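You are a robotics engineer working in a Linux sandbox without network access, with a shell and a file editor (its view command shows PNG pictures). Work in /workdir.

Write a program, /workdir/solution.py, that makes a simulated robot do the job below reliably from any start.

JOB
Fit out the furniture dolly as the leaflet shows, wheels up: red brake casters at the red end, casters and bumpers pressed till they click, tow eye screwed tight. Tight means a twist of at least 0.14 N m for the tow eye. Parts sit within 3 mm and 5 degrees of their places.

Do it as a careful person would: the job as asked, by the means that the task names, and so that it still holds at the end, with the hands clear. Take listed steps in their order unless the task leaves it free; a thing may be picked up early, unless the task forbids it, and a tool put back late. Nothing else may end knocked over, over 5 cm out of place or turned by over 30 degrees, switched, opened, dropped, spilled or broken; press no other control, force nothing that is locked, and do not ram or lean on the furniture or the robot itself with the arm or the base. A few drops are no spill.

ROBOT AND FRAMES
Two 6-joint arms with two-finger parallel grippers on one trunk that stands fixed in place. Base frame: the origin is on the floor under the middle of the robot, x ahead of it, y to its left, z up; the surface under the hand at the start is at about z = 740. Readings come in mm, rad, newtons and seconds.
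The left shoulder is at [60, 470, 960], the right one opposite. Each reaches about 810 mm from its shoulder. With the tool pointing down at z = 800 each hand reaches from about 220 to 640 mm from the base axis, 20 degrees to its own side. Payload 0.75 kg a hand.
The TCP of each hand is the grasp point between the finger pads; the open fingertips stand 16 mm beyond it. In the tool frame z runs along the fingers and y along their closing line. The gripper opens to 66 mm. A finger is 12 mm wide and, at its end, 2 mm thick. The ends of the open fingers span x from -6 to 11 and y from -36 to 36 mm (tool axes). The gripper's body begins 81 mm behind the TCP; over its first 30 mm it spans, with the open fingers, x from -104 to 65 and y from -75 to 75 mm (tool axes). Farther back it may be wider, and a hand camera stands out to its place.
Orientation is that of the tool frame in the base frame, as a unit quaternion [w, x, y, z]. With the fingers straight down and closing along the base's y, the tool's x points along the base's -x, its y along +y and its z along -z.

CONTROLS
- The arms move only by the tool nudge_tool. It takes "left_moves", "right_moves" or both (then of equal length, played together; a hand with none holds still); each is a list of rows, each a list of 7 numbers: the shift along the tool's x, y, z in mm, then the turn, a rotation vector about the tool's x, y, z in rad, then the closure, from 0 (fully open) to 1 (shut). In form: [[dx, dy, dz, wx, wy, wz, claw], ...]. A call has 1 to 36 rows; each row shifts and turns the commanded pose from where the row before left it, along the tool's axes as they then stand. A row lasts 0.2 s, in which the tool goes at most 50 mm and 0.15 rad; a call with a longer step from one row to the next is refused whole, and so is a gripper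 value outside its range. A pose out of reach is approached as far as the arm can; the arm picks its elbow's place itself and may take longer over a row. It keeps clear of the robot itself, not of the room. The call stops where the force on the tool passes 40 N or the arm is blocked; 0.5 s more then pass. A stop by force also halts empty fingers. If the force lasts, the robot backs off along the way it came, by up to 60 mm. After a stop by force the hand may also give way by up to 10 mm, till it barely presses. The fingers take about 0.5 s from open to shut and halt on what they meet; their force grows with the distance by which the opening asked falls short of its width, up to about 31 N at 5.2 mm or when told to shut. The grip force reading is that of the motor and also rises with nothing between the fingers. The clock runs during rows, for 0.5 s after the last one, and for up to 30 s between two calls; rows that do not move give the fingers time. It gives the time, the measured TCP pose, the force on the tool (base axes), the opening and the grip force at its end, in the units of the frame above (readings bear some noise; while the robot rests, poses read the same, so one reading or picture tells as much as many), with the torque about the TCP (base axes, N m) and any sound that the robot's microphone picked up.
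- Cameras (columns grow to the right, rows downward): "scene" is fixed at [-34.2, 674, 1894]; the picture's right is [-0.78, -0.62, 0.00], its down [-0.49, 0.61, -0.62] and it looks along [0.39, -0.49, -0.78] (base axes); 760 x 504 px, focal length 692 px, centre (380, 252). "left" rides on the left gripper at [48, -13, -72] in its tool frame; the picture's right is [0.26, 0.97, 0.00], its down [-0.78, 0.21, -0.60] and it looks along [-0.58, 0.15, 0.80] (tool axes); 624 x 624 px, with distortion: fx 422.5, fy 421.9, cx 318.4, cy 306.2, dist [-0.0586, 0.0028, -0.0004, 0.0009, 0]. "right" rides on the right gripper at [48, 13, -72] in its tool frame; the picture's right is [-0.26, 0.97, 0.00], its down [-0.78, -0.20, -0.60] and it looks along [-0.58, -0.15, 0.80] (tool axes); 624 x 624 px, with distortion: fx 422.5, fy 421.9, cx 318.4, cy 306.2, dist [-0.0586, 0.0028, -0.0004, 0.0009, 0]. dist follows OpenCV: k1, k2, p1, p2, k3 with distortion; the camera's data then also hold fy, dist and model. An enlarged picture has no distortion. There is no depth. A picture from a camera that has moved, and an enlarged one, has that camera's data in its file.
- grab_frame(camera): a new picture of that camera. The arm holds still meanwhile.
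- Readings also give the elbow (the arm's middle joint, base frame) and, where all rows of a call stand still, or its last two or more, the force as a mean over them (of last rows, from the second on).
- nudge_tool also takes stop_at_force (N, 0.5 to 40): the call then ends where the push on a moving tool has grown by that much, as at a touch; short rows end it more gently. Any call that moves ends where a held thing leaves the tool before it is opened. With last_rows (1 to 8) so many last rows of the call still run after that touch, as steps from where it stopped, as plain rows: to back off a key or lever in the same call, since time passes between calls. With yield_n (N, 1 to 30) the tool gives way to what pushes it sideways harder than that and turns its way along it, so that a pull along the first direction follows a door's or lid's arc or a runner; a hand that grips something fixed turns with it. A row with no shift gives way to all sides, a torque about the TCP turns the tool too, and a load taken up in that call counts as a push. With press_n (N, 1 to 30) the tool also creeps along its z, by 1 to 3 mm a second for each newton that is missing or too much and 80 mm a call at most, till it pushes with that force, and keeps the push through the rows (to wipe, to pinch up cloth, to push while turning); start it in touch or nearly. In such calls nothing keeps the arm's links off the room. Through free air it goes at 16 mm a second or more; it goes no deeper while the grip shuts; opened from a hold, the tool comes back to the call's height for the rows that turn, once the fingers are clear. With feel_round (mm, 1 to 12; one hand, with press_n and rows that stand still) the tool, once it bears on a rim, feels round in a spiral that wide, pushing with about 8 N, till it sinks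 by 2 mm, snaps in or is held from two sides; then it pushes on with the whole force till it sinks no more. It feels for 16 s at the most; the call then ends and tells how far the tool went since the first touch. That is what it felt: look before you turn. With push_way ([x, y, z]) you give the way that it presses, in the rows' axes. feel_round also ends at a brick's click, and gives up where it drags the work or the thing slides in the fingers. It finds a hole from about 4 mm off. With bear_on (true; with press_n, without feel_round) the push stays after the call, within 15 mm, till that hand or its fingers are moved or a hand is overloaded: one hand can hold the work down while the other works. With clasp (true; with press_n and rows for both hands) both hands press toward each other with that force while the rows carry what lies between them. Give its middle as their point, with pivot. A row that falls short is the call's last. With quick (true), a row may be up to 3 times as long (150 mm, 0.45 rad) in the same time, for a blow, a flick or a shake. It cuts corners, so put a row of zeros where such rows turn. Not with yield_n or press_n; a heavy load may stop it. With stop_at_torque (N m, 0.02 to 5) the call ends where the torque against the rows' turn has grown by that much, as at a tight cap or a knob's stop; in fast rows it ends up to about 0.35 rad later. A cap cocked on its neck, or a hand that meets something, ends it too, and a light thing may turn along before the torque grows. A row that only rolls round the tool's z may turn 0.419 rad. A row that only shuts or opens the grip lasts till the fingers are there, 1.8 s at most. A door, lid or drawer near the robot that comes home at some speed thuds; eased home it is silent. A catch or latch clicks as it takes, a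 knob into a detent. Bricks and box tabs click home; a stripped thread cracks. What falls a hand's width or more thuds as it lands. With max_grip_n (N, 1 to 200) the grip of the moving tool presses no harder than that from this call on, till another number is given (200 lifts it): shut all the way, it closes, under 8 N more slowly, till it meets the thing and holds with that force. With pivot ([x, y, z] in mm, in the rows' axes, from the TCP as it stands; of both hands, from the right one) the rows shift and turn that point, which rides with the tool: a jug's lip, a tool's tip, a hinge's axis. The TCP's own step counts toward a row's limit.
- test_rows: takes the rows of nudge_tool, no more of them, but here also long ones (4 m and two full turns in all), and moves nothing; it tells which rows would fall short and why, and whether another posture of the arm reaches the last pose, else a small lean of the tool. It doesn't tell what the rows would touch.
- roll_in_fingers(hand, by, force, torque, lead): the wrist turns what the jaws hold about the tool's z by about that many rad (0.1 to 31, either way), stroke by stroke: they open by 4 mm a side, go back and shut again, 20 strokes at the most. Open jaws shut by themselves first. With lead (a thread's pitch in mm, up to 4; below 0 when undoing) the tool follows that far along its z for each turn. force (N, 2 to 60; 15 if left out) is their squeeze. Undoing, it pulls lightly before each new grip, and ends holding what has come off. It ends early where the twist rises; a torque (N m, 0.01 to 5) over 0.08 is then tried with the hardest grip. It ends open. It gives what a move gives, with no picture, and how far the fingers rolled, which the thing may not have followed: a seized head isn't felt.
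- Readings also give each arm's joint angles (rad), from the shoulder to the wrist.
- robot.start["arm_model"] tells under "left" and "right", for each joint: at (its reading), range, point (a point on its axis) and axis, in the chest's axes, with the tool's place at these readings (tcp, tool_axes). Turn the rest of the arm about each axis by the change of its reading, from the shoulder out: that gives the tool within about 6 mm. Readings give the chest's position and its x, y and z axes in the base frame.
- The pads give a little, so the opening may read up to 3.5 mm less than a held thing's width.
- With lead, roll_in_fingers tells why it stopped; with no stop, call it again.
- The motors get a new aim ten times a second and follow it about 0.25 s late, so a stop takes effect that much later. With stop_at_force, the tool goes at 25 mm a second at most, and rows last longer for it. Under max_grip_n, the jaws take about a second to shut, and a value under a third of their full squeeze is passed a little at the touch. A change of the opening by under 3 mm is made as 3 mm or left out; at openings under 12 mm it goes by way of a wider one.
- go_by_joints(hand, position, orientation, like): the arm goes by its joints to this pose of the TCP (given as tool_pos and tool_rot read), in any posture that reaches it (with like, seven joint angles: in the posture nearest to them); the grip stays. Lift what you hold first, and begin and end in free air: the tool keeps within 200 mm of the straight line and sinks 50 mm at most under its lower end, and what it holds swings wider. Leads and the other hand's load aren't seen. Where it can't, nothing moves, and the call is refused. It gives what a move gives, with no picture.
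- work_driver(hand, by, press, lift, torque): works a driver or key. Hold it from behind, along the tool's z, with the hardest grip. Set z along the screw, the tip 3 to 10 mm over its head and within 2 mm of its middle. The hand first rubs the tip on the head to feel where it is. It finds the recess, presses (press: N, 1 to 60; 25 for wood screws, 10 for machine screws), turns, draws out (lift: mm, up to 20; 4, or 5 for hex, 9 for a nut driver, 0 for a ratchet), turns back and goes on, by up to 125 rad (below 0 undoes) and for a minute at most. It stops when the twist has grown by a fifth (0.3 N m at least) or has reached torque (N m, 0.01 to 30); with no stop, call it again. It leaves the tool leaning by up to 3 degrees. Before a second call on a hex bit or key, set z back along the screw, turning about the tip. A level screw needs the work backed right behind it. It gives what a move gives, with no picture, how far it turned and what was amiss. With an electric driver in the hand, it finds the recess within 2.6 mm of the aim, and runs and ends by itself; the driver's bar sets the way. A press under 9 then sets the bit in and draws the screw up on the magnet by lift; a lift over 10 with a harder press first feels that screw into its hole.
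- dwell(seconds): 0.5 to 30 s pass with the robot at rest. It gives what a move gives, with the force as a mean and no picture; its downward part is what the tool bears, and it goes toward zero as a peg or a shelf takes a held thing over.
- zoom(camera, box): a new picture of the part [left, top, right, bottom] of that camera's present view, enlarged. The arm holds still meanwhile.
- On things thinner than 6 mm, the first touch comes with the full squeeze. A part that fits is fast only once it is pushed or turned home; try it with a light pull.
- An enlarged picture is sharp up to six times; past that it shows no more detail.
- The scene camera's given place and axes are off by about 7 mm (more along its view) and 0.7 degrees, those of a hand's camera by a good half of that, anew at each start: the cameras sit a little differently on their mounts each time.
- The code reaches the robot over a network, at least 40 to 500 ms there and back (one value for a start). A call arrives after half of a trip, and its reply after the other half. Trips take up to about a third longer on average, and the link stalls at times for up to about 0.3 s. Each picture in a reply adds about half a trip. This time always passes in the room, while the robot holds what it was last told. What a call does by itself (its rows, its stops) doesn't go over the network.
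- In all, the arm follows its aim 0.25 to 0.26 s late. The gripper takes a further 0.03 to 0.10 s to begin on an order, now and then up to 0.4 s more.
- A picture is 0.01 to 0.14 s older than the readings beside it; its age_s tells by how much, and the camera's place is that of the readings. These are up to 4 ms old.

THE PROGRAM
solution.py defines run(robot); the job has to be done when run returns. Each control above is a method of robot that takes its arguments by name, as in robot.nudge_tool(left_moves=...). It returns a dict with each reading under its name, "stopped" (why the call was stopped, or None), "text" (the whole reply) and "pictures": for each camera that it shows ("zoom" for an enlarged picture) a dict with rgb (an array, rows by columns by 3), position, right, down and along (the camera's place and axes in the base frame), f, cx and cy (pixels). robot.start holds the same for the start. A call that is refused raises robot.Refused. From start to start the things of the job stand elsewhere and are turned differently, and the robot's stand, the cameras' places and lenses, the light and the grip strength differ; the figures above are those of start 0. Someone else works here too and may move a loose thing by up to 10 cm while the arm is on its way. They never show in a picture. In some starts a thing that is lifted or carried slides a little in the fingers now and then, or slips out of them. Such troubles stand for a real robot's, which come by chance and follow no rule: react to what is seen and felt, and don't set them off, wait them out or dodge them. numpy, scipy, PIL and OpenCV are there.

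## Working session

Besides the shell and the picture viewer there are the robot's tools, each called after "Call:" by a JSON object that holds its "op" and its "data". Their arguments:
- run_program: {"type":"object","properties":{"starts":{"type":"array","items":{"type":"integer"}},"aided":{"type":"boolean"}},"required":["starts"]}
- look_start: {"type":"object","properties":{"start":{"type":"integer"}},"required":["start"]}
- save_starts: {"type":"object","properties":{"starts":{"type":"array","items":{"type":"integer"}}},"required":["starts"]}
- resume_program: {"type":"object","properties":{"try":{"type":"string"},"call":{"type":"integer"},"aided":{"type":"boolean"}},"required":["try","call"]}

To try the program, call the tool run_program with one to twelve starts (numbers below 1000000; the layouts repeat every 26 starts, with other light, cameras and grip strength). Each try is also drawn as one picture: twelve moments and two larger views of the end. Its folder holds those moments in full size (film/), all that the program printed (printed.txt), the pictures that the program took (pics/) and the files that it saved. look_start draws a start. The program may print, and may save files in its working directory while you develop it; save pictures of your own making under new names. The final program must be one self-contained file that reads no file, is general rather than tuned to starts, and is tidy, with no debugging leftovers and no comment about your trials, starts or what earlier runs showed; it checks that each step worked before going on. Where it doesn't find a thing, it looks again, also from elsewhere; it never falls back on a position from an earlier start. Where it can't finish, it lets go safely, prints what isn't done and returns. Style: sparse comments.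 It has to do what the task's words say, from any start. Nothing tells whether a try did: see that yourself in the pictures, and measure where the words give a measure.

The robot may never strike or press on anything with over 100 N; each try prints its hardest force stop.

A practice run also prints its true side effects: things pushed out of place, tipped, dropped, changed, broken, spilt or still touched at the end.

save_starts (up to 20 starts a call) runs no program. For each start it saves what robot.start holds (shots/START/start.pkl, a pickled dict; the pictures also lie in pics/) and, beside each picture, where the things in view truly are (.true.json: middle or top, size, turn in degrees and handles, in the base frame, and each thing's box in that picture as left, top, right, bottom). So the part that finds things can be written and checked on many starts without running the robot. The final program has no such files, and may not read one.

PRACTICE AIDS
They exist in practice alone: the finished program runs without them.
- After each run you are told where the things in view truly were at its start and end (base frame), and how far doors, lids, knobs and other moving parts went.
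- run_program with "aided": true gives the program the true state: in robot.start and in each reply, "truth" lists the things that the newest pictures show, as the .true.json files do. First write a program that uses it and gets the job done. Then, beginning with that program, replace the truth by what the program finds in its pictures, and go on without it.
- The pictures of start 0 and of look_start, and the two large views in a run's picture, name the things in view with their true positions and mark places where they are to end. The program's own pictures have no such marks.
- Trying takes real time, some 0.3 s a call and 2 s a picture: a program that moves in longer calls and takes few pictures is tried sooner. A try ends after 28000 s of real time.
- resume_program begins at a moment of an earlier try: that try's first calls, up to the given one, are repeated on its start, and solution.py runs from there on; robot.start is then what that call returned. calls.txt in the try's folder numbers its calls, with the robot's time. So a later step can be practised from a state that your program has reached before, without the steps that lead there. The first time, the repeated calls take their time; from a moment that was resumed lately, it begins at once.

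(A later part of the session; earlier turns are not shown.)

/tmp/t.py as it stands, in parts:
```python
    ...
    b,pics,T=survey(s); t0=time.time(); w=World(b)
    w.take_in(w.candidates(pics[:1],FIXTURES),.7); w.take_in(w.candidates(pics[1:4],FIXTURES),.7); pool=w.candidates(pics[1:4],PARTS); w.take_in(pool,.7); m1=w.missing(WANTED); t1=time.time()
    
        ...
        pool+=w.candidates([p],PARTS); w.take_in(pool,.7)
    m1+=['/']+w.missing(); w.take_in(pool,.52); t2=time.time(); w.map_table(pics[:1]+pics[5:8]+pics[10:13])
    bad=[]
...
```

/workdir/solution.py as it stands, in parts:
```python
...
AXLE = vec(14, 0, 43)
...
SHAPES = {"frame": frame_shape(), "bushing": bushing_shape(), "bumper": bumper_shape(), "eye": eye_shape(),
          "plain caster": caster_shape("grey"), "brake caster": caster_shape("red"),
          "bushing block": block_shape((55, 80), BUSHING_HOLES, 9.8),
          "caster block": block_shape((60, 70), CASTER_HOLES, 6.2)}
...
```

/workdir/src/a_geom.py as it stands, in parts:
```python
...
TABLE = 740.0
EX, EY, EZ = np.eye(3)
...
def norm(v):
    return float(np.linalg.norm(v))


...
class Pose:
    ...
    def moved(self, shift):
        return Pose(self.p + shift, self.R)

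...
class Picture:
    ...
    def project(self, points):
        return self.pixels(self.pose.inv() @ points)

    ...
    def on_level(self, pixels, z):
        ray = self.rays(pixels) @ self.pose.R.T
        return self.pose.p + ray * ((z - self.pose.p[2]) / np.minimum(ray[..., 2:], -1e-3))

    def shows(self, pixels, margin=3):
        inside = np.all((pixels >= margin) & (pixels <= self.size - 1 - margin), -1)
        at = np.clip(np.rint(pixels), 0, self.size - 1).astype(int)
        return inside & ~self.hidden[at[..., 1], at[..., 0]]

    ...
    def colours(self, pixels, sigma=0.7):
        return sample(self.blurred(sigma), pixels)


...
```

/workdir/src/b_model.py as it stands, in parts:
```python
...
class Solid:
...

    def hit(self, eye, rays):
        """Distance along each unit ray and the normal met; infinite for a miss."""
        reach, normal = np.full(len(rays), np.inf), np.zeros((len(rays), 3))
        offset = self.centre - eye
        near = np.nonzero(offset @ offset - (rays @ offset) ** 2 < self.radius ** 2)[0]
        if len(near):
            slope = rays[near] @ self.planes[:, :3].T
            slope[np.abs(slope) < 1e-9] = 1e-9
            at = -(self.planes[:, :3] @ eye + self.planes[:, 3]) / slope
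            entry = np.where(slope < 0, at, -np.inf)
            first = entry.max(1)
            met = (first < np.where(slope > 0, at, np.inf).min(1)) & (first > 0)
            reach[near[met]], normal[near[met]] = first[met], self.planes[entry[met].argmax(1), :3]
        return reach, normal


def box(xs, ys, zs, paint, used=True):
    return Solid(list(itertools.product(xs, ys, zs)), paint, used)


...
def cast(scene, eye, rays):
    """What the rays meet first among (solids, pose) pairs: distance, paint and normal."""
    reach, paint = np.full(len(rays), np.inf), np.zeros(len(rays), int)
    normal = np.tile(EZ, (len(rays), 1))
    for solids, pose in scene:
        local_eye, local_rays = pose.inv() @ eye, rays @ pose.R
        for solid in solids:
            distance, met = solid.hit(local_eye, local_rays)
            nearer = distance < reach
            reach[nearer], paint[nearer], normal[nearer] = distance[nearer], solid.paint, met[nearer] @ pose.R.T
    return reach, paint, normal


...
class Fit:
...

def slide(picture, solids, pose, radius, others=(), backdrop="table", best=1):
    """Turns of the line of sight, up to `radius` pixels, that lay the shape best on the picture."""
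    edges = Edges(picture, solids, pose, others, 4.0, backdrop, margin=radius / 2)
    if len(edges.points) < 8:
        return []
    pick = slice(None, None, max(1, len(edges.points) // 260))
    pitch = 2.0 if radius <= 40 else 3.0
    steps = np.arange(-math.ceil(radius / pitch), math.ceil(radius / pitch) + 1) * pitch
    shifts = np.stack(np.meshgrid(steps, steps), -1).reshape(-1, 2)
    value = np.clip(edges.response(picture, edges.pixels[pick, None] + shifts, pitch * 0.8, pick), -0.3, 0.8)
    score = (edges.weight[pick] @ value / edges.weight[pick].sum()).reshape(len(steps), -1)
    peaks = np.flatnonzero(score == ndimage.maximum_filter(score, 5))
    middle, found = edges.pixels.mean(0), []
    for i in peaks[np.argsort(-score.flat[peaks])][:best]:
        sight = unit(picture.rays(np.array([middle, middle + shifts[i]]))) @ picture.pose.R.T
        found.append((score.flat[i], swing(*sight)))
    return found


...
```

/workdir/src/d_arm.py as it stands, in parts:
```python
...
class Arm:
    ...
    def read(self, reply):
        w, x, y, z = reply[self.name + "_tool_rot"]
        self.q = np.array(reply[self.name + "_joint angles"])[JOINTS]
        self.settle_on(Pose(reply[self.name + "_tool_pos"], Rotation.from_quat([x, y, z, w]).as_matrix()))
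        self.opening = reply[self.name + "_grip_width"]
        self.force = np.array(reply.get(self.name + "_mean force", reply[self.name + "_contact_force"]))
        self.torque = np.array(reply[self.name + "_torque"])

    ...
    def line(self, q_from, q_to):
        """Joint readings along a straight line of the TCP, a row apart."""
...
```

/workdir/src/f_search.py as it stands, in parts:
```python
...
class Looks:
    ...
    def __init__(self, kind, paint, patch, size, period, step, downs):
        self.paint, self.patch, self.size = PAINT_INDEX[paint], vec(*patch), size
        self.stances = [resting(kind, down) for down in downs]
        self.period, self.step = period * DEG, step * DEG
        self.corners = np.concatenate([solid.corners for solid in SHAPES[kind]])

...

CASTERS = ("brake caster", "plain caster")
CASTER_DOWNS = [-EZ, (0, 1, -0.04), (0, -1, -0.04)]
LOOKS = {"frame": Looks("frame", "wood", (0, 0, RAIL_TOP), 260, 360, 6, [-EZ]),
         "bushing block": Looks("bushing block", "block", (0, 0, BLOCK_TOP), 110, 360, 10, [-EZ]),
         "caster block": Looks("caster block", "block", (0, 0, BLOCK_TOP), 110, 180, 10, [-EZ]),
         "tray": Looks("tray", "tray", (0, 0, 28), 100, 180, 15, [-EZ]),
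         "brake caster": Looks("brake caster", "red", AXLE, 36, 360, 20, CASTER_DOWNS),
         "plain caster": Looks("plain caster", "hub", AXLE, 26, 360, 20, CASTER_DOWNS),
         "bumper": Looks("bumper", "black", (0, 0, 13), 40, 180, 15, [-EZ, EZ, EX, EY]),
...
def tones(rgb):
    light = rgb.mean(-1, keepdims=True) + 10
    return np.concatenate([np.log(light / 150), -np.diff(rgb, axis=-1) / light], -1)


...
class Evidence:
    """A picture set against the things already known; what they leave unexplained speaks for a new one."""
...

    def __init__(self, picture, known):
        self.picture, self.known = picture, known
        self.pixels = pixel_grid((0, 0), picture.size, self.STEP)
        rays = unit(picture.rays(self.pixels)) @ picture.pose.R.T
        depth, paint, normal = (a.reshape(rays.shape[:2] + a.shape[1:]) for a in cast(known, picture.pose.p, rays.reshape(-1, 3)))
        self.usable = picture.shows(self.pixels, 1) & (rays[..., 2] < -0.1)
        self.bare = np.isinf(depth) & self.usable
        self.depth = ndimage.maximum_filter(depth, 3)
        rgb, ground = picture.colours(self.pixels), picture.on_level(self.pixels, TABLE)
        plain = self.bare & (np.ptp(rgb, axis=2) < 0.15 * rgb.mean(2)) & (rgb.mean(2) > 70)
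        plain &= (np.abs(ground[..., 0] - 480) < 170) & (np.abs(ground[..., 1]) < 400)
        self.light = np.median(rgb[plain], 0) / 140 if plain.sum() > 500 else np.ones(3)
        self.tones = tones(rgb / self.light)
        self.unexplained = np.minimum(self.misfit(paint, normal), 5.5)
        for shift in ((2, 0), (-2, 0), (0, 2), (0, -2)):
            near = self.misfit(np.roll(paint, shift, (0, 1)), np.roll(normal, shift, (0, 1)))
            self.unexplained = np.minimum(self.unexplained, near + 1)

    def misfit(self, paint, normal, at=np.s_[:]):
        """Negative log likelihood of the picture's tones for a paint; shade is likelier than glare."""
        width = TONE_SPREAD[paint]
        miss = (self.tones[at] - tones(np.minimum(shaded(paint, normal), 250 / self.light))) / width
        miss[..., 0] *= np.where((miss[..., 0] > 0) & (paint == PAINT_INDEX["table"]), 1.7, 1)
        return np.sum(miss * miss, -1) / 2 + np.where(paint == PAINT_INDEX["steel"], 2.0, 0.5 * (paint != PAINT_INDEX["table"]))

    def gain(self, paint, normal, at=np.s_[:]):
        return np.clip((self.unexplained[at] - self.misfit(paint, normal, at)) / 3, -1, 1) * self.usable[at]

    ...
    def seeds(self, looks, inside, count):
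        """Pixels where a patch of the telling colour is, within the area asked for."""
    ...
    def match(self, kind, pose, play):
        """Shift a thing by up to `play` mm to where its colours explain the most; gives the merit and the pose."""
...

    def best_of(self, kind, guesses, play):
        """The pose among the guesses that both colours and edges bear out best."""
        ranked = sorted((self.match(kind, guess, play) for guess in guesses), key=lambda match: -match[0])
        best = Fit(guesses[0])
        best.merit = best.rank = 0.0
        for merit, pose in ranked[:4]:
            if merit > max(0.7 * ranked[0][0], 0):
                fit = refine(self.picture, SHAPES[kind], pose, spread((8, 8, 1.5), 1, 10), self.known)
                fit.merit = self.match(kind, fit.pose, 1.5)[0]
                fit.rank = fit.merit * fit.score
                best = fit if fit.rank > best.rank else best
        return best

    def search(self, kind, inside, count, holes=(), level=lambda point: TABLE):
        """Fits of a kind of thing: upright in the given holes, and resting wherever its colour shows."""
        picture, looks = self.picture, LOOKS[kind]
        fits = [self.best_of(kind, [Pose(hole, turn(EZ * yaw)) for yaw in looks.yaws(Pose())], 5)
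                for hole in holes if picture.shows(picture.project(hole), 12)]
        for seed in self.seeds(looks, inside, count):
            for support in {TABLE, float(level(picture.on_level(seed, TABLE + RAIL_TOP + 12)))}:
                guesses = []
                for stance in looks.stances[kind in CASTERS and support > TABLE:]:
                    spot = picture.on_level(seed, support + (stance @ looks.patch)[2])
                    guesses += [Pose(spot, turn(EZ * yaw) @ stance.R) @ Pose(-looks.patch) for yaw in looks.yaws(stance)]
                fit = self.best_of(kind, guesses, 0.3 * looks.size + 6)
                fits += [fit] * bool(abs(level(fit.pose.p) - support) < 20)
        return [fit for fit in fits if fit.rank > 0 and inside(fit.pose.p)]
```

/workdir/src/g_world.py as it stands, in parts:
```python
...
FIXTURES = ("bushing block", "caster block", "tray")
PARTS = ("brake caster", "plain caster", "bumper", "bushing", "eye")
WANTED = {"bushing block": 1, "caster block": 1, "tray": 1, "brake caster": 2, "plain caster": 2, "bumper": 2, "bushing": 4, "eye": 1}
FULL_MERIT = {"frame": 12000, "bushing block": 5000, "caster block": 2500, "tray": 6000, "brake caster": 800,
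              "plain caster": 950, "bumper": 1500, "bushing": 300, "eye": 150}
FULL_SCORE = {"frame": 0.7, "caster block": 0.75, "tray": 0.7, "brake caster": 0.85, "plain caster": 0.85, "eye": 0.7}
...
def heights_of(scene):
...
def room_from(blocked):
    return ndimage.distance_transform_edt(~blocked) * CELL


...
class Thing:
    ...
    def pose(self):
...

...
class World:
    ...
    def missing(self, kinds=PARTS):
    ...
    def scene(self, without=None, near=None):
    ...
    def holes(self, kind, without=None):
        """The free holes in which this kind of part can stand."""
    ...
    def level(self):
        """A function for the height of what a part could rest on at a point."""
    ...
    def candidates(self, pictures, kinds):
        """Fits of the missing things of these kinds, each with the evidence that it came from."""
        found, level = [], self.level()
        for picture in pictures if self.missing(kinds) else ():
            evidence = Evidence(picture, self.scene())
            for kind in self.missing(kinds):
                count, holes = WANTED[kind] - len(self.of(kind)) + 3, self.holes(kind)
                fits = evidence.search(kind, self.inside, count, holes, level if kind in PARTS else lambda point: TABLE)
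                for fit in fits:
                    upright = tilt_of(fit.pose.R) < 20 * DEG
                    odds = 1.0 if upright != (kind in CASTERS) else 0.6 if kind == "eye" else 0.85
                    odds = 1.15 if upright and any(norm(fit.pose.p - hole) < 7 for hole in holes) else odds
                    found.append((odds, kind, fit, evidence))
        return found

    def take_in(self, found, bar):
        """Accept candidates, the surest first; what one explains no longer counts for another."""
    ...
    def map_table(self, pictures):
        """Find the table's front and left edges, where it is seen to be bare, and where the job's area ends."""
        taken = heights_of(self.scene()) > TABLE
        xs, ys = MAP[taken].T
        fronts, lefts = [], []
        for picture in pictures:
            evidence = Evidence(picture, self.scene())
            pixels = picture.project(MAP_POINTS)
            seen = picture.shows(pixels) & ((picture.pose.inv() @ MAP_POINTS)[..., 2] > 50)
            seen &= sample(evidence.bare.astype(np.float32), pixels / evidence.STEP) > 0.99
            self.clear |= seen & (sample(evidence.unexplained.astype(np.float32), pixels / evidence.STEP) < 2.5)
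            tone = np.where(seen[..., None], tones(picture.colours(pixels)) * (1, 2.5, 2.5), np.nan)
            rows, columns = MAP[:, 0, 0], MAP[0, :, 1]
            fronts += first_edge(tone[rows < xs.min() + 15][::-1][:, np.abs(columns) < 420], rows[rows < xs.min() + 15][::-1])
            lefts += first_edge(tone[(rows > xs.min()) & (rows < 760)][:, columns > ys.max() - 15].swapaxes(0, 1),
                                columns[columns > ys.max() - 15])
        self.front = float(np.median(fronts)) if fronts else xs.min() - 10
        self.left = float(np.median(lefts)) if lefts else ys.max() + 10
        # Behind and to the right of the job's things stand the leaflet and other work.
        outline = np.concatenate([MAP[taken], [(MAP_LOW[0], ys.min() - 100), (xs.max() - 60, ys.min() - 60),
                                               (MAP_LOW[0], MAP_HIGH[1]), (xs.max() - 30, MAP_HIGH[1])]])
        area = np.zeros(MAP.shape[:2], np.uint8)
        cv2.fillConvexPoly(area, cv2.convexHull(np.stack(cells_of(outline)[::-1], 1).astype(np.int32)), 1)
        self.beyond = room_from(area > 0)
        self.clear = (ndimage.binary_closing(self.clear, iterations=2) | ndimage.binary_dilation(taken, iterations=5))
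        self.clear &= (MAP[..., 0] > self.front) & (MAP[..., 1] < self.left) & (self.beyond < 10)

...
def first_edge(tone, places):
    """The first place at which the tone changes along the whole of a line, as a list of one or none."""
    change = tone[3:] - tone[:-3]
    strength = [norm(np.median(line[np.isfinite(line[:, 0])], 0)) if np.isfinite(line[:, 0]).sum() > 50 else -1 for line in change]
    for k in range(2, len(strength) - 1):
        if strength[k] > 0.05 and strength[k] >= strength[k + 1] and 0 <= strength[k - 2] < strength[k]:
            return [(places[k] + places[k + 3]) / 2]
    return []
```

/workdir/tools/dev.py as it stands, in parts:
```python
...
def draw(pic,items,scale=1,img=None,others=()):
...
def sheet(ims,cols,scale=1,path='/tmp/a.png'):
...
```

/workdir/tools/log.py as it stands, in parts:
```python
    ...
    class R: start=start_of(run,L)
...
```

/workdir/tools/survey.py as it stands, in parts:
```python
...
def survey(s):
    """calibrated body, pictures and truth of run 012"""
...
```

```bash
cd /workdir; python3 - <<'EOF'
s=open('src/f_search.py').read()
s=s.replace("return np.clip((self.unexplained[at] - self.misfit(paint, normal, at)) / 3, -1, 1) * self.usable[at]","return np.clip((self.unexplained[at] - np.minimum(self.misfit(paint, normal, at), 6.2)) / 3, -1, 1) * self.usable[at]")
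open('src/f_search.py','w').write(s)
EOF
cat > /tmp/u.py <<'EOF'
exec(open('/workdir/tools/survey.py').read())
ims=[]
for s,i,kind in [(0,1,'plain caster'),(0,9,'plain caster'),(5,1,'plain caster'),(11,1,'plain caster'),(11,9,'plain caster'),(10,1,'plain caster'),(3,3,'bushing'),(3,4,'bushing')]:
    b,pics,T=survey(s); w=World(b); w.take_in(w.candidates(pics[:2],FIXTURES),.7); p=pics[i]; E=Evidence(p,w.scene()); L=LOOKS[kind]
    img=np.clip(p.rgb*np.where(p.hidden,.4,1)[...,None],0,255).astype(np.uint8)
    t=[t for t in T if t['name'].endswith(kind) and t.get('tilt')][0]; c=np.rint(p.project(np.array(t['centre']))).astype(int)
    for k,sd in enumerate(E.seeds(L,w.inside,10)): cv2.putText(img,str(k),tuple(int(v) for v in sd),0,.4,(255,0,255),1)
    for f in E.search(kind,w.inside,10,w.holes(kind),w.level()):
        if norm(f.pose.p-t['centre'])<50: img=draw(p,[(SHAPES[kind],f.pose)],img=img); print(s,i,'%.2f %.0f'%(f.score,f.merit),f.pose.p,f.pose.R[:,1],t['centre'])
    g=cv2.resize(np.clip(E.unexplained*46,0,255).astype(np.uint8),tuple(int(v) for v in p.size))[...,None].repeat(3,2)
    for im in (img,g):
        im=cv2.copyMakeBorder(im,200,200,200,200,0); x,y=c+200; ims.append(im[y-80:y+80,x-80:x+80])
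sheet(ims[0::2]+ims[1::2],8,1.4)
EOF
python3 /tmp/u.py
```

```text
0 1 0.37 268 [ 490.79 -314.16  755.94] [-0.04 -0.01  1.  ] [512.0, -322.0, 756.0]
0 9 0.73 958 [ 502.71 -321.46  755.59] [-0.03  0.02  1.  ] [512.0, -322.0, 756.0]
0 9 0.26 490 [ 494.23 -333.68  756.01] [ 0.04  0.02 -1.  ] [512.0, -322.0, 756.0]
5 1 0.77 341 [ 501.17 -357.44  755.92] [0.01 0.03 1.  ] [507.0, -371.0, 756.0]
11 1 0.51 811 [ 336.74 -177.    755.86] [-0.03  0.02  1.  ] [348.0, -207.0, 756.0]
11 9 0.15 638 [ 390.26 -221.66  770.05] [ 0.99 -0.16  0.  ] [348.0, -207.0, 756.0]
10 1 0.32 467 [ 492.26 -366.46  756.04] [ 0.04 -0.01  1.  ] [488.0, -378.0, 756.0]
3 3 0.28 358 [666.38 455.   753.65] [0. 1. 0.] [627.0, 439.0, 764.0]
3 4 0.26 586 [625.45 469.81 753.93] [ 0.28  0.96 -0.  ] [627.0, 439.0, 764.0]
```

View /tmp/a.png

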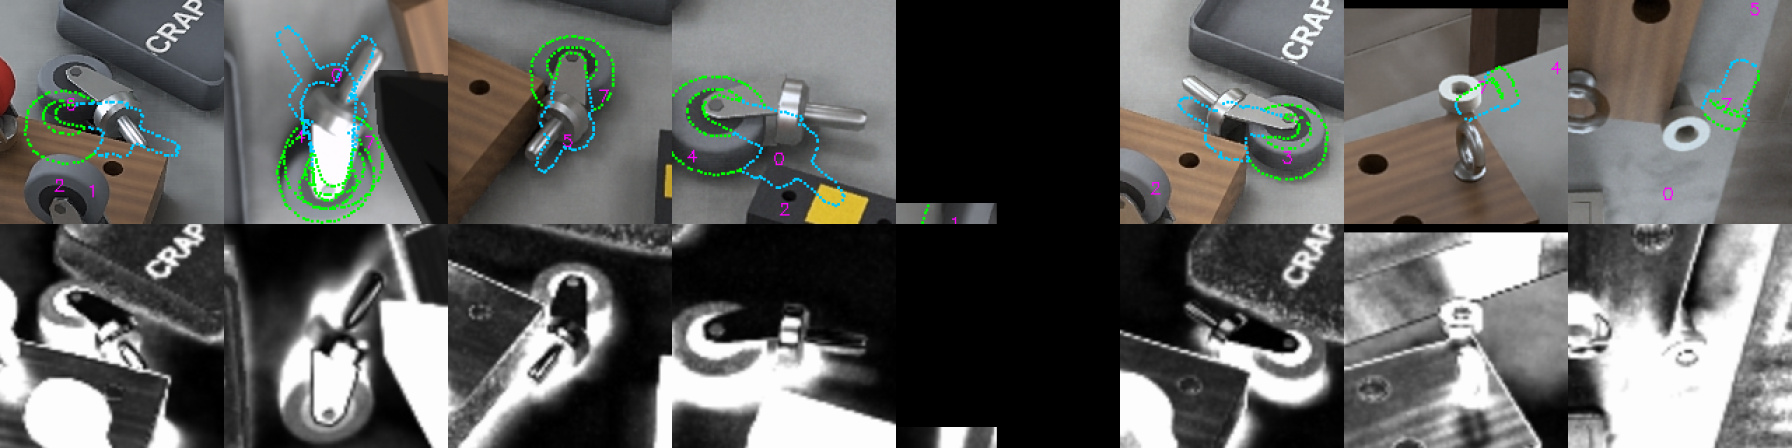

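```bash
cd /workdir; python3 - <<'EOF'
s=open('src/b_model.py').read()
old=s[s.index('    def hit(self, eye, rays):'):s.index('def box(')]
s=s.replace(old,'''    def hit(self, eye, rays):
        """Distance along each unit ray, infinite for a miss, and the normal met."""
        slope = rays @ self.planes[:, :3].T
        slope[np.abs(slope) < 1e-9] = 1e-9
        at = -(self.planes[:, :3] @ eye + self.planes[:, 3]) / slope
        entry = np.where(slope < 0, at, -np.inf)
        first = entry.max(1)
        met = (first < np.where(slope > 0, at, np.inf).min(1)) & (first > 0)
        return np.where(met, first, np.inf), self.planes[entry.argmax(1), :3]

    def distance(self, points):
        """Roughly how far outside the points lie."""
        return (points @ self.planes[:, :3].T + self.planes[:, 3]).max(-1)


''')
old=s[s.index('        for solid in solids:\n            distance, met'):s.index('    return reach, paint, normal')]
s=s.replace(old,'''        offsets = np.array([solid.centre for solid in solids]) - local_eye
        near = (offsets @ local_rays.T) ** 2 > (np.sum(offsets ** 2, 1) - [solid.radius ** 2 for solid in solids])[:, None]
        for k in np.flatnonzero(near.any(1)):
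            tried = np.flatnonzero(near[k])
            distance, met = solids[k].hit(local_eye, local_rays[tried])
            nearer = distance < reach[tried]
            won = tried[nearer]
            reach[won], paint[won], normal[won] = distance[nearer], solids[k].paint, met[nearer] @ pose.R.T
''')
s=s.replace('''def slide(picture, solids, pose, radius, others=(), backdrop="table", best=1):''','''def slide(picture, solids, pose, radius, others=(), backdrop="table", best=1, points=260):''')
s=s.replace("len(edges.points) // 260","len(edges.points) // points")
s=s.replace("    pitch = 2.0 if radius <= 40 else 3.0\n","    pitch = 2.0 if radius <= 24 else 3.0 if radius <= 70 else 4.0\n")
open('src/b_model.py','w').write(s)
s=open('src/f_search.py').read()
a=s.index('    def best_of('); b=s.index('        best = Fit(guesses[0])')
s=s[:a]+'''    def trace(self, kind, pose, play):
        """The same by a thing's edges, for those as grey as the table."""
        picture, anchor = self.picture, pose @ LOOKS[kind].patch
        sight = anchor - picture.pose.p
        for score, R in slide(picture, SHAPES[kind], pose, play * picture.f[0] / norm(sight), self.known, points=70):
            return score, pose.moved(picture.on_level(picture.project(picture.pose.p + R @ sight), anchor[2]) - anchor)
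        return -1.0, pose

    def best_of(self, kind, guesses, play):
        """The pose among the guesses that both colours and edges bear out best."""
        place = self.trace if kind in ("plain caster", "eye") else self.match
        ranked = sorted((place(kind, guess, play) for guess in guesses), key=lambda match: -match[0])
'''+s[b:]
s=s.replace("fit.rank = fit.merit * fit.score\n","fit.rank = math.sqrt(max(fit.merit, 0)) * fit.score ** 2\n")
s=s.replace("self.best_of(kind, guesses, 0.3 * looks.size + 6)","self.best_of(kind, guesses, 0.25 * looks.size + 15)")
s=s.replace('''"hub", AXLE, 26, 360, 20,''','''"hub", AXLE, 30, 360, 15,''')
s=s.replace('''    def __init__(self, picture, known):
        self.picture''','''    def __init__(self, picture, known, even=True):
        self.picture''')
s=s.replace('''        self.unexplained = np.minimum(self.misfit(paint, normal), 5.5)
''','''        if even:
            table = self.bare & (np.abs(self.tones[..., 1:]).max(2) < 0.07) & (np.abs(self.tones[..., 0] + 0.15) < 0.45)
            weight, level = (ndimage.gaussian_filter(a.astype(np.float32), 18) for a in (table, table * self.tones[..., 0]))
            self.tones[..., 0] -= level / (weight + 0.05)
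        self.unexplained = np.minimum(self.misfit(paint, normal), 5.5)
''')
open('src/f_search.py','w').write(s)
s=open('src/g_world.py').read()
s=s.replace('''            evidence = Evidence(picture, self.scene())
            for kind in self.missing''','''            evidence = Evidence(picture, self.scene(), even="tray" not in kinds)
            for kind in self.missing''')
s=s.replace('''"brake caster": 800,
              "plain caster": 950,''','''"brake caster": 700,
              "plain caster": 500,''')
open('src/g_world.py','w').write(s)
s=open('/tmp/t.py').read()
s=s.replace("pool=w.candidates(pics[1:4],PARTS); w.take_in(pool,.7);","w.map_table(pics[:4]); pool=w.candidates(pics[1:4],('brake caster','bumper','bushing')); w.take_in(pool,.7); pool+=w.candidates(pics[1:4],('plain caster','eye')); w.take_in(pool,.7);")
s=s.replace("w.map_table(pics[:1]+pics[5:8]+pics[10:13])","")
open('/tmp/t.py','w').write(s)
EOF
export OMP_NUM_THREADS=1; python3 /tmp/t.py 0 1 2 3 4 5 > /tmp/o1 2>&1 & python3 /tmp/t.py 6 7 8 9 10 11 > /tmp/o2 2>&1; wait; cat /tmp/o1 /tmp/o2
```

```text
0 23 15 0 ['plain caster', 'bushing', '/', 'bushing'] ['bushing'] edge 292.5 352.5 ['plain caster d5 yaw-134 tilt88/93']
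1 22 0 0 ['/'] [] edge 244.5 387.0 []
2 23 4 0 ['bumper', 'bushing', '/'] [] edge 245.0 391.5 ['brake caster d7 yaw1 tilt88/91', 'brake caster d7 yaw-0 tilt88/91', 'bumper d157 yaw0 tilt180/0']
3 24 0 0 ['/'] [] edge 292.5 490.5 ['tray d20 yaw0 tilt0/0', 'bushing d10 yaw0 tilt0/5']
4 24 3 0 ['tray', 'bumper', 'bushing', '/'] [] edge 244.5 385.5 ['eye d5 yaw0 tilt0/0', 'plain caster d8 yaw-1 tilt0/0', 'plain caster d8 yaw6 tilt1/0']
5 21 38 0 ['plain caster', 'bumper', 'bushing', '/', 'plain caster', 'bumper', 'bushing'] ['bumper', 'bushing'] edge 391.5 232.5 []
6 19 2 0 ['bushing', '/'] [] edge 331.5 453.0 ['bushing d5 yaw0 tilt0/6']
7 21 4 0 ['bushing', '/', 'bushing'] ['bushing'] edge 295.5 439.5 ['tray d5 yaw0 tilt0/0', 'brake caster d6 yaw1 tilt88/92', 'plain caster d7 yaw1 tilt0/4']
8 22 34 0 ['caster block', 'tray', 'plain caster', 'bumper', 'bushing', '/', 'plain caster', 'bushing'] ['plain caster', 'bushing'] edge 337.5 438.0 ['brake caster d6 yaw0 tilt0/0', 'brake caster d7 yaw0 tilt0/0', 'eye d5 yaw0 tilt0/0', 'plain caster d5 yaw3 tilt0/0']
9 25 1 0 ['bushing', '/'] [] edge 295.5 436.5 []
10 23 9 0 ['plain caster', '/'] [] edge 244.5 340.5 ['plain caster d4 yaw-163 tilt88/93']
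11 26 44 0 ['plain caster', 'bumper', '/', 'bumper'] ['bumper'] edge 318.0 472.5 ['plain caster d6 yaw-133 tilt88/93']
```

```bash
cd /workdir; python3 - <<'EOF'
s=open('src/f_search.py').read()
s=s.replace("CASTER_DOWNS = [-EZ, (0, 1, -0.04), (0, -1, -0.04)]","CASTER_DOWNS = [-EZ, (0, 1, 0.045), (0, -1, 0.045)]")
s=s.replace('''        for merit, pose in ranked[:4]:
            if merit > max(0.7 * ranked[0][0], 0):
''','''        for k, (merit, pose) in enumerate(ranked):
            alike = sum(np.allclose(pose.R[2], other.R[2], atol=0.1) for _, other in ranked[:k])
            if merit <= max(0.75 * ranked[0][0], 0):
                break
            if alike < 2 + (k < 3):
''')
open('src/f_search.py','w').write(s)
s=open('src/g_world.py').read()
s=s.replace('''            tone = np.where(seen[..., None],''','''            tone = np.where((seen & unshaded)[..., None],''')
s=s.replace('''        fronts, lefts = [], []
''','''        fronts, lefts, unshaded = [], [], room_from(taken) > 20
''')
s=s.replace("np.isfinite(line[:, 0]).sum() > 50","np.isfinite(line[:, 0]).sum() > 0.4 * len(line)")
s=s.replace("        self.front = float(np.median(fronts))","        if DEBUG: print(fronts, lefts)\n        self.front = float(np.median(fronts))")
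open('src/g_world.py','w').write(s)
EOF
cat > /tmp/u.py <<'EOF'
exec(open('/workdir/tools/survey.py').read()); DEBUG=1
np.set_printoptions(legacy='1.25')
for s in map(int,sys.argv[1:]):
    b,pics,T=survey(s); w=World(b); w.take_in(w.candidates(pics[:1],FIXTURES),.7); print(s,w.missing(FIXTURES),end=' '); w.map_table(pics)
EOF
python3 /tmp/u.py 0 1 2 3 4 5 > /tmp/o1 2>&1 & python3 /tmp/u.py 6 7 8 9 10 11 > /tmp/o2 2>&1; wait; cat /tmp/o1 /tmp/o2
```

```text
0 [] [292.5, 292.5, 292.5, 292.5] [388.5, 391.5, 388.5, 388.5, 388.5]
1 [] [244.5, 244.5, 241.5, 244.5] [385.5, 388.5, 388.5, 388.5]
2 [] [241.5, 184.5] [391.5, 391.5, 388.5, 376.5]
3 [] [292.5, 292.5, 292.5, 292.5] [490.5, 490.5, 490.5, 532.5, 634.5]
4 ['tray'] [241.5, 349.5, 244.5, 244.5] [385.5, 385.5, 388.5, 388.5, 562.5]
5 [] [373.5, 292.5, 292.5, 292.5] [229.5, 229.5, 229.5, 289.5, 286.5]
6 ['bushing block'] [292.5, 292.5, 292.5, 292.5, 292.5] [427.5, 295.5, 424.5, 328.5, 400.5, 298.5]
7 [] [241.5, 343.5, 244.5, 241.5, 244.5] [439.5, 439.5, 436.5, 436.5, 439.5]
8 ['caster block', 'tray'] [244.5, 241.5] [439.5, 436.5, 439.5, 439.5]
9 [] [292.5, 295.5, 295.5, 292.5, 292.5] [436.5, 436.5, 439.5, 436.5, 436.5]
10 [] [244.5, 244.5, 241.5, 244.5] [340.5, 340.5, 340.5, 364.5]
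11 [] [244.5, 244.5, 244.5, 244.5, 241.5, 241.5] [472.5, 469.5, 487.5, 571.5]
```

```bash
cd /workdir; cat > /tmp/u.py <<'EOF'
exec(open('/workdir/tools/survey.py').read()); DEBUG=1
np.set_printoptions(legacy='1.25'); ims=[]
for s,ii in ((5,(0,3,4,8)),(6,(0,3,4,8))):
    b,pics,T=survey(s); w=World(b); F=w.candidates(pics[:1],FIXTURES); print([(k,f.pose.p.round(),round(f.score,2),round(f.merit)) for o,k,f,e in F]); w.take_in(F,.7); H=heights_of(w.scene())
    for i in ii:
        p=pics[i]; px=p.project(MAP_POINTS); im=p.colours(px)*p.shows(px)[...,None]; im[(H>TABLE)&~ndimage.binary_erosion(H>TABLE)]=(0,255,0)
        ims.append(np.clip(im,0,255).astype(np.uint8)[::-1,::-1][:,:300]); w.map_table([p])
sheet(ims,4,1.3)
EOF
python3 /tmp/u.py
```

```text
[('bushing block', array([581., 167., 740.]), 1.0, 18870), ('bushing block', array([ 609., -341.,  740.]), 0.39, 5024), ('caster block', array([571., 164., 740.]), 0.45, 13565), ('caster block', array([ 600., -336.,  740.]), 0.78, 5819), ('tray', array([ 529., -522.,  740.]), 0.86, 8912)]
[373.5] [229.5]
[] [229.5]
[] [229.5]
[] [286.5]
[('bushing block', array([ 519., -155.,  740.]), 0.47, 1812), ('bushing block', array([541., 384., 740.]), 0.98, 3281), ('caster block', array([ 511., -163.,  740.]), 0.63, 3668), ('caster block', array([530., 380., 740.]), 0.49, 1189), ('tray', array([ 530., -320.,  740.]), 0.8, 7478)]
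[292.5] [427.5]
[292.5] [424.5]
[] [328.5]
[] [298.5]
```

View /tmp/a.png

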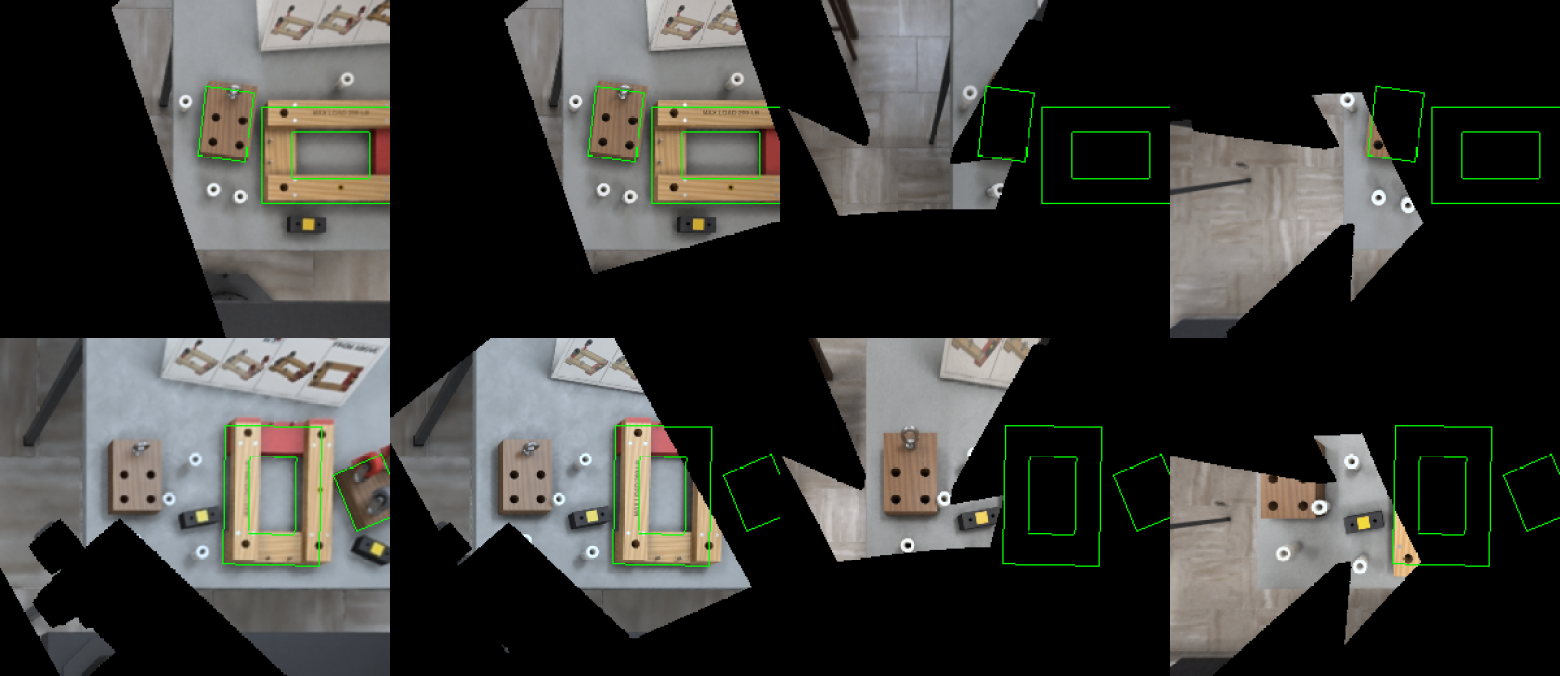

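```bash
cd /workdir; ls -la . src exp tools; wc -l src/*.py exp/*.py tools/*
```

```text
.:
total 96
drwxr-xr-x 10 agent agent  4096 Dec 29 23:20 .
drwxr-xr-x 22 root  root   4096 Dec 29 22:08 ..
drwxr-xr-x  2 agent agent  4096 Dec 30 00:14 __pycache__
drwxr-xr-x  2 agent agent  4096 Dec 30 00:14 exp
drwxr-xr-x  2 agent agent  4096 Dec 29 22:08 pics
drwxr-xr-x 25 agent agent  4096 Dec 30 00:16 runs
drwxr-xr-x 15 agent agent  4096 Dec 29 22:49 shots
-rw-r--r--  1 agent agent 47013 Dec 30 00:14 solution.py
drwxr-xr-x  2 agent agent  4096 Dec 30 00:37 src
drwxr-xr-x  3 agent agent  4096 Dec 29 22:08 start0
drwxr-xr-x  2 agent agent  4096 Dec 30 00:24 tools

exp:
total 52
drwxr-xr-x  2 agent agent 4096 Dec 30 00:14 .
drwxr-xr-x 10 agent agent 4096 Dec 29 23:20 ..
-rw-r--r--  1 agent agent 2384 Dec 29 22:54 base.py
-rw-r--r--  1 agent agent 2159 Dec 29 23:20 e1.py
-rw-r--r--  1 agent agent 1460 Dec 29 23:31 e2.py
-rw-r--r--  1 agent agent 3778 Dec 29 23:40 e3.py
-rw-r--r--  1 agent agent 2505 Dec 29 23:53 e4.py
-rw-r--r--  1 agent agent 1496 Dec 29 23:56 e5.py
-rw-r--r--  1 agent agent  464 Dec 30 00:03 e6.py
-rw-r--r--  1 agent agent 1484 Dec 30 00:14 e7.py
-rw-r--r--  1 agent agent 7957 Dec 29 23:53 spy.py
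-rw-r--r--  1 agent agent 1226 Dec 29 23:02 views.py

src:
total 84
drwxr-xr-x  2 agent agent  4096 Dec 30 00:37 .
drwxr-xr-x 10 agent agent  4096 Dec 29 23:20 ..
-rw-r--r--  1 agent agent  5089 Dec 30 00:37 a_geom.py
-rw-r--r--  1 agent agent 13323 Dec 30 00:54 b_model.py
-rw-r--r--  1 agent agent  4499 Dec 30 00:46 c_parts.py
-rw-r--r--  1 agent agent  8178 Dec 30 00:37 d_arm.py
-rw-r--r--  1 agent agent  8660 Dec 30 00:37 e_body.py
-rw-r--r--  1 agent agent 10329 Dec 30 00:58 f_search.py
-rw-r--r--  1 agent agent 10184 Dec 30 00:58 g_world.py

tools:
total 40
drwxr-xr-x  2 agent agent 4096 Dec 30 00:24 .
drwxr-xr-x 10 agent agent 4096 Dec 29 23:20 ..
-rw-r--r--  1 agent agent 1411 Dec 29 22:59 cv.py
-rw-r--r--  1 agent agent 2773 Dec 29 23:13 dev.py
-rw-r--r--  1 agent agent  450 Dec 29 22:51 lay.py
-rw-r--r--  1 agent agent  856 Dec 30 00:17 log.py
-rwxr-xr-x  1 agent agent  109 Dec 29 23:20 mk.sh
-rw-r--r--  1 agent agent  529 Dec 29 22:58 mont.py
-rw-r--r--  1 agent agent  812 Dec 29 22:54 reach.py
-rw-r--r--  1 agent agent 1428 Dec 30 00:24 survey.py
  157 src/a_geom.py
  250 src/b_model.py
   86 src/c_parts.py
  154 src/d_arm.py
  179 src/e_body.py
  171 src/f_search.py
  192 src/g_world.py
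   43 exp/base.py
   28 exp/e1.py
   15 exp/e2.py
   45 exp/e3.py
   32 exp/e4.py
   22 exp/e5.py
    7 exp/e6.py
   25 exp/e7.py
  122 exp/spy.py
   21 exp/views.py
   25 tools/cv.py
   49 tools/dev.py
    8 tools/lay.py
   18 tools/log.py
    2 tools/mk.sh
   10 tools/mont.py
   12 tools/reach.py
   26 tools/survey.py
 1699 total
```

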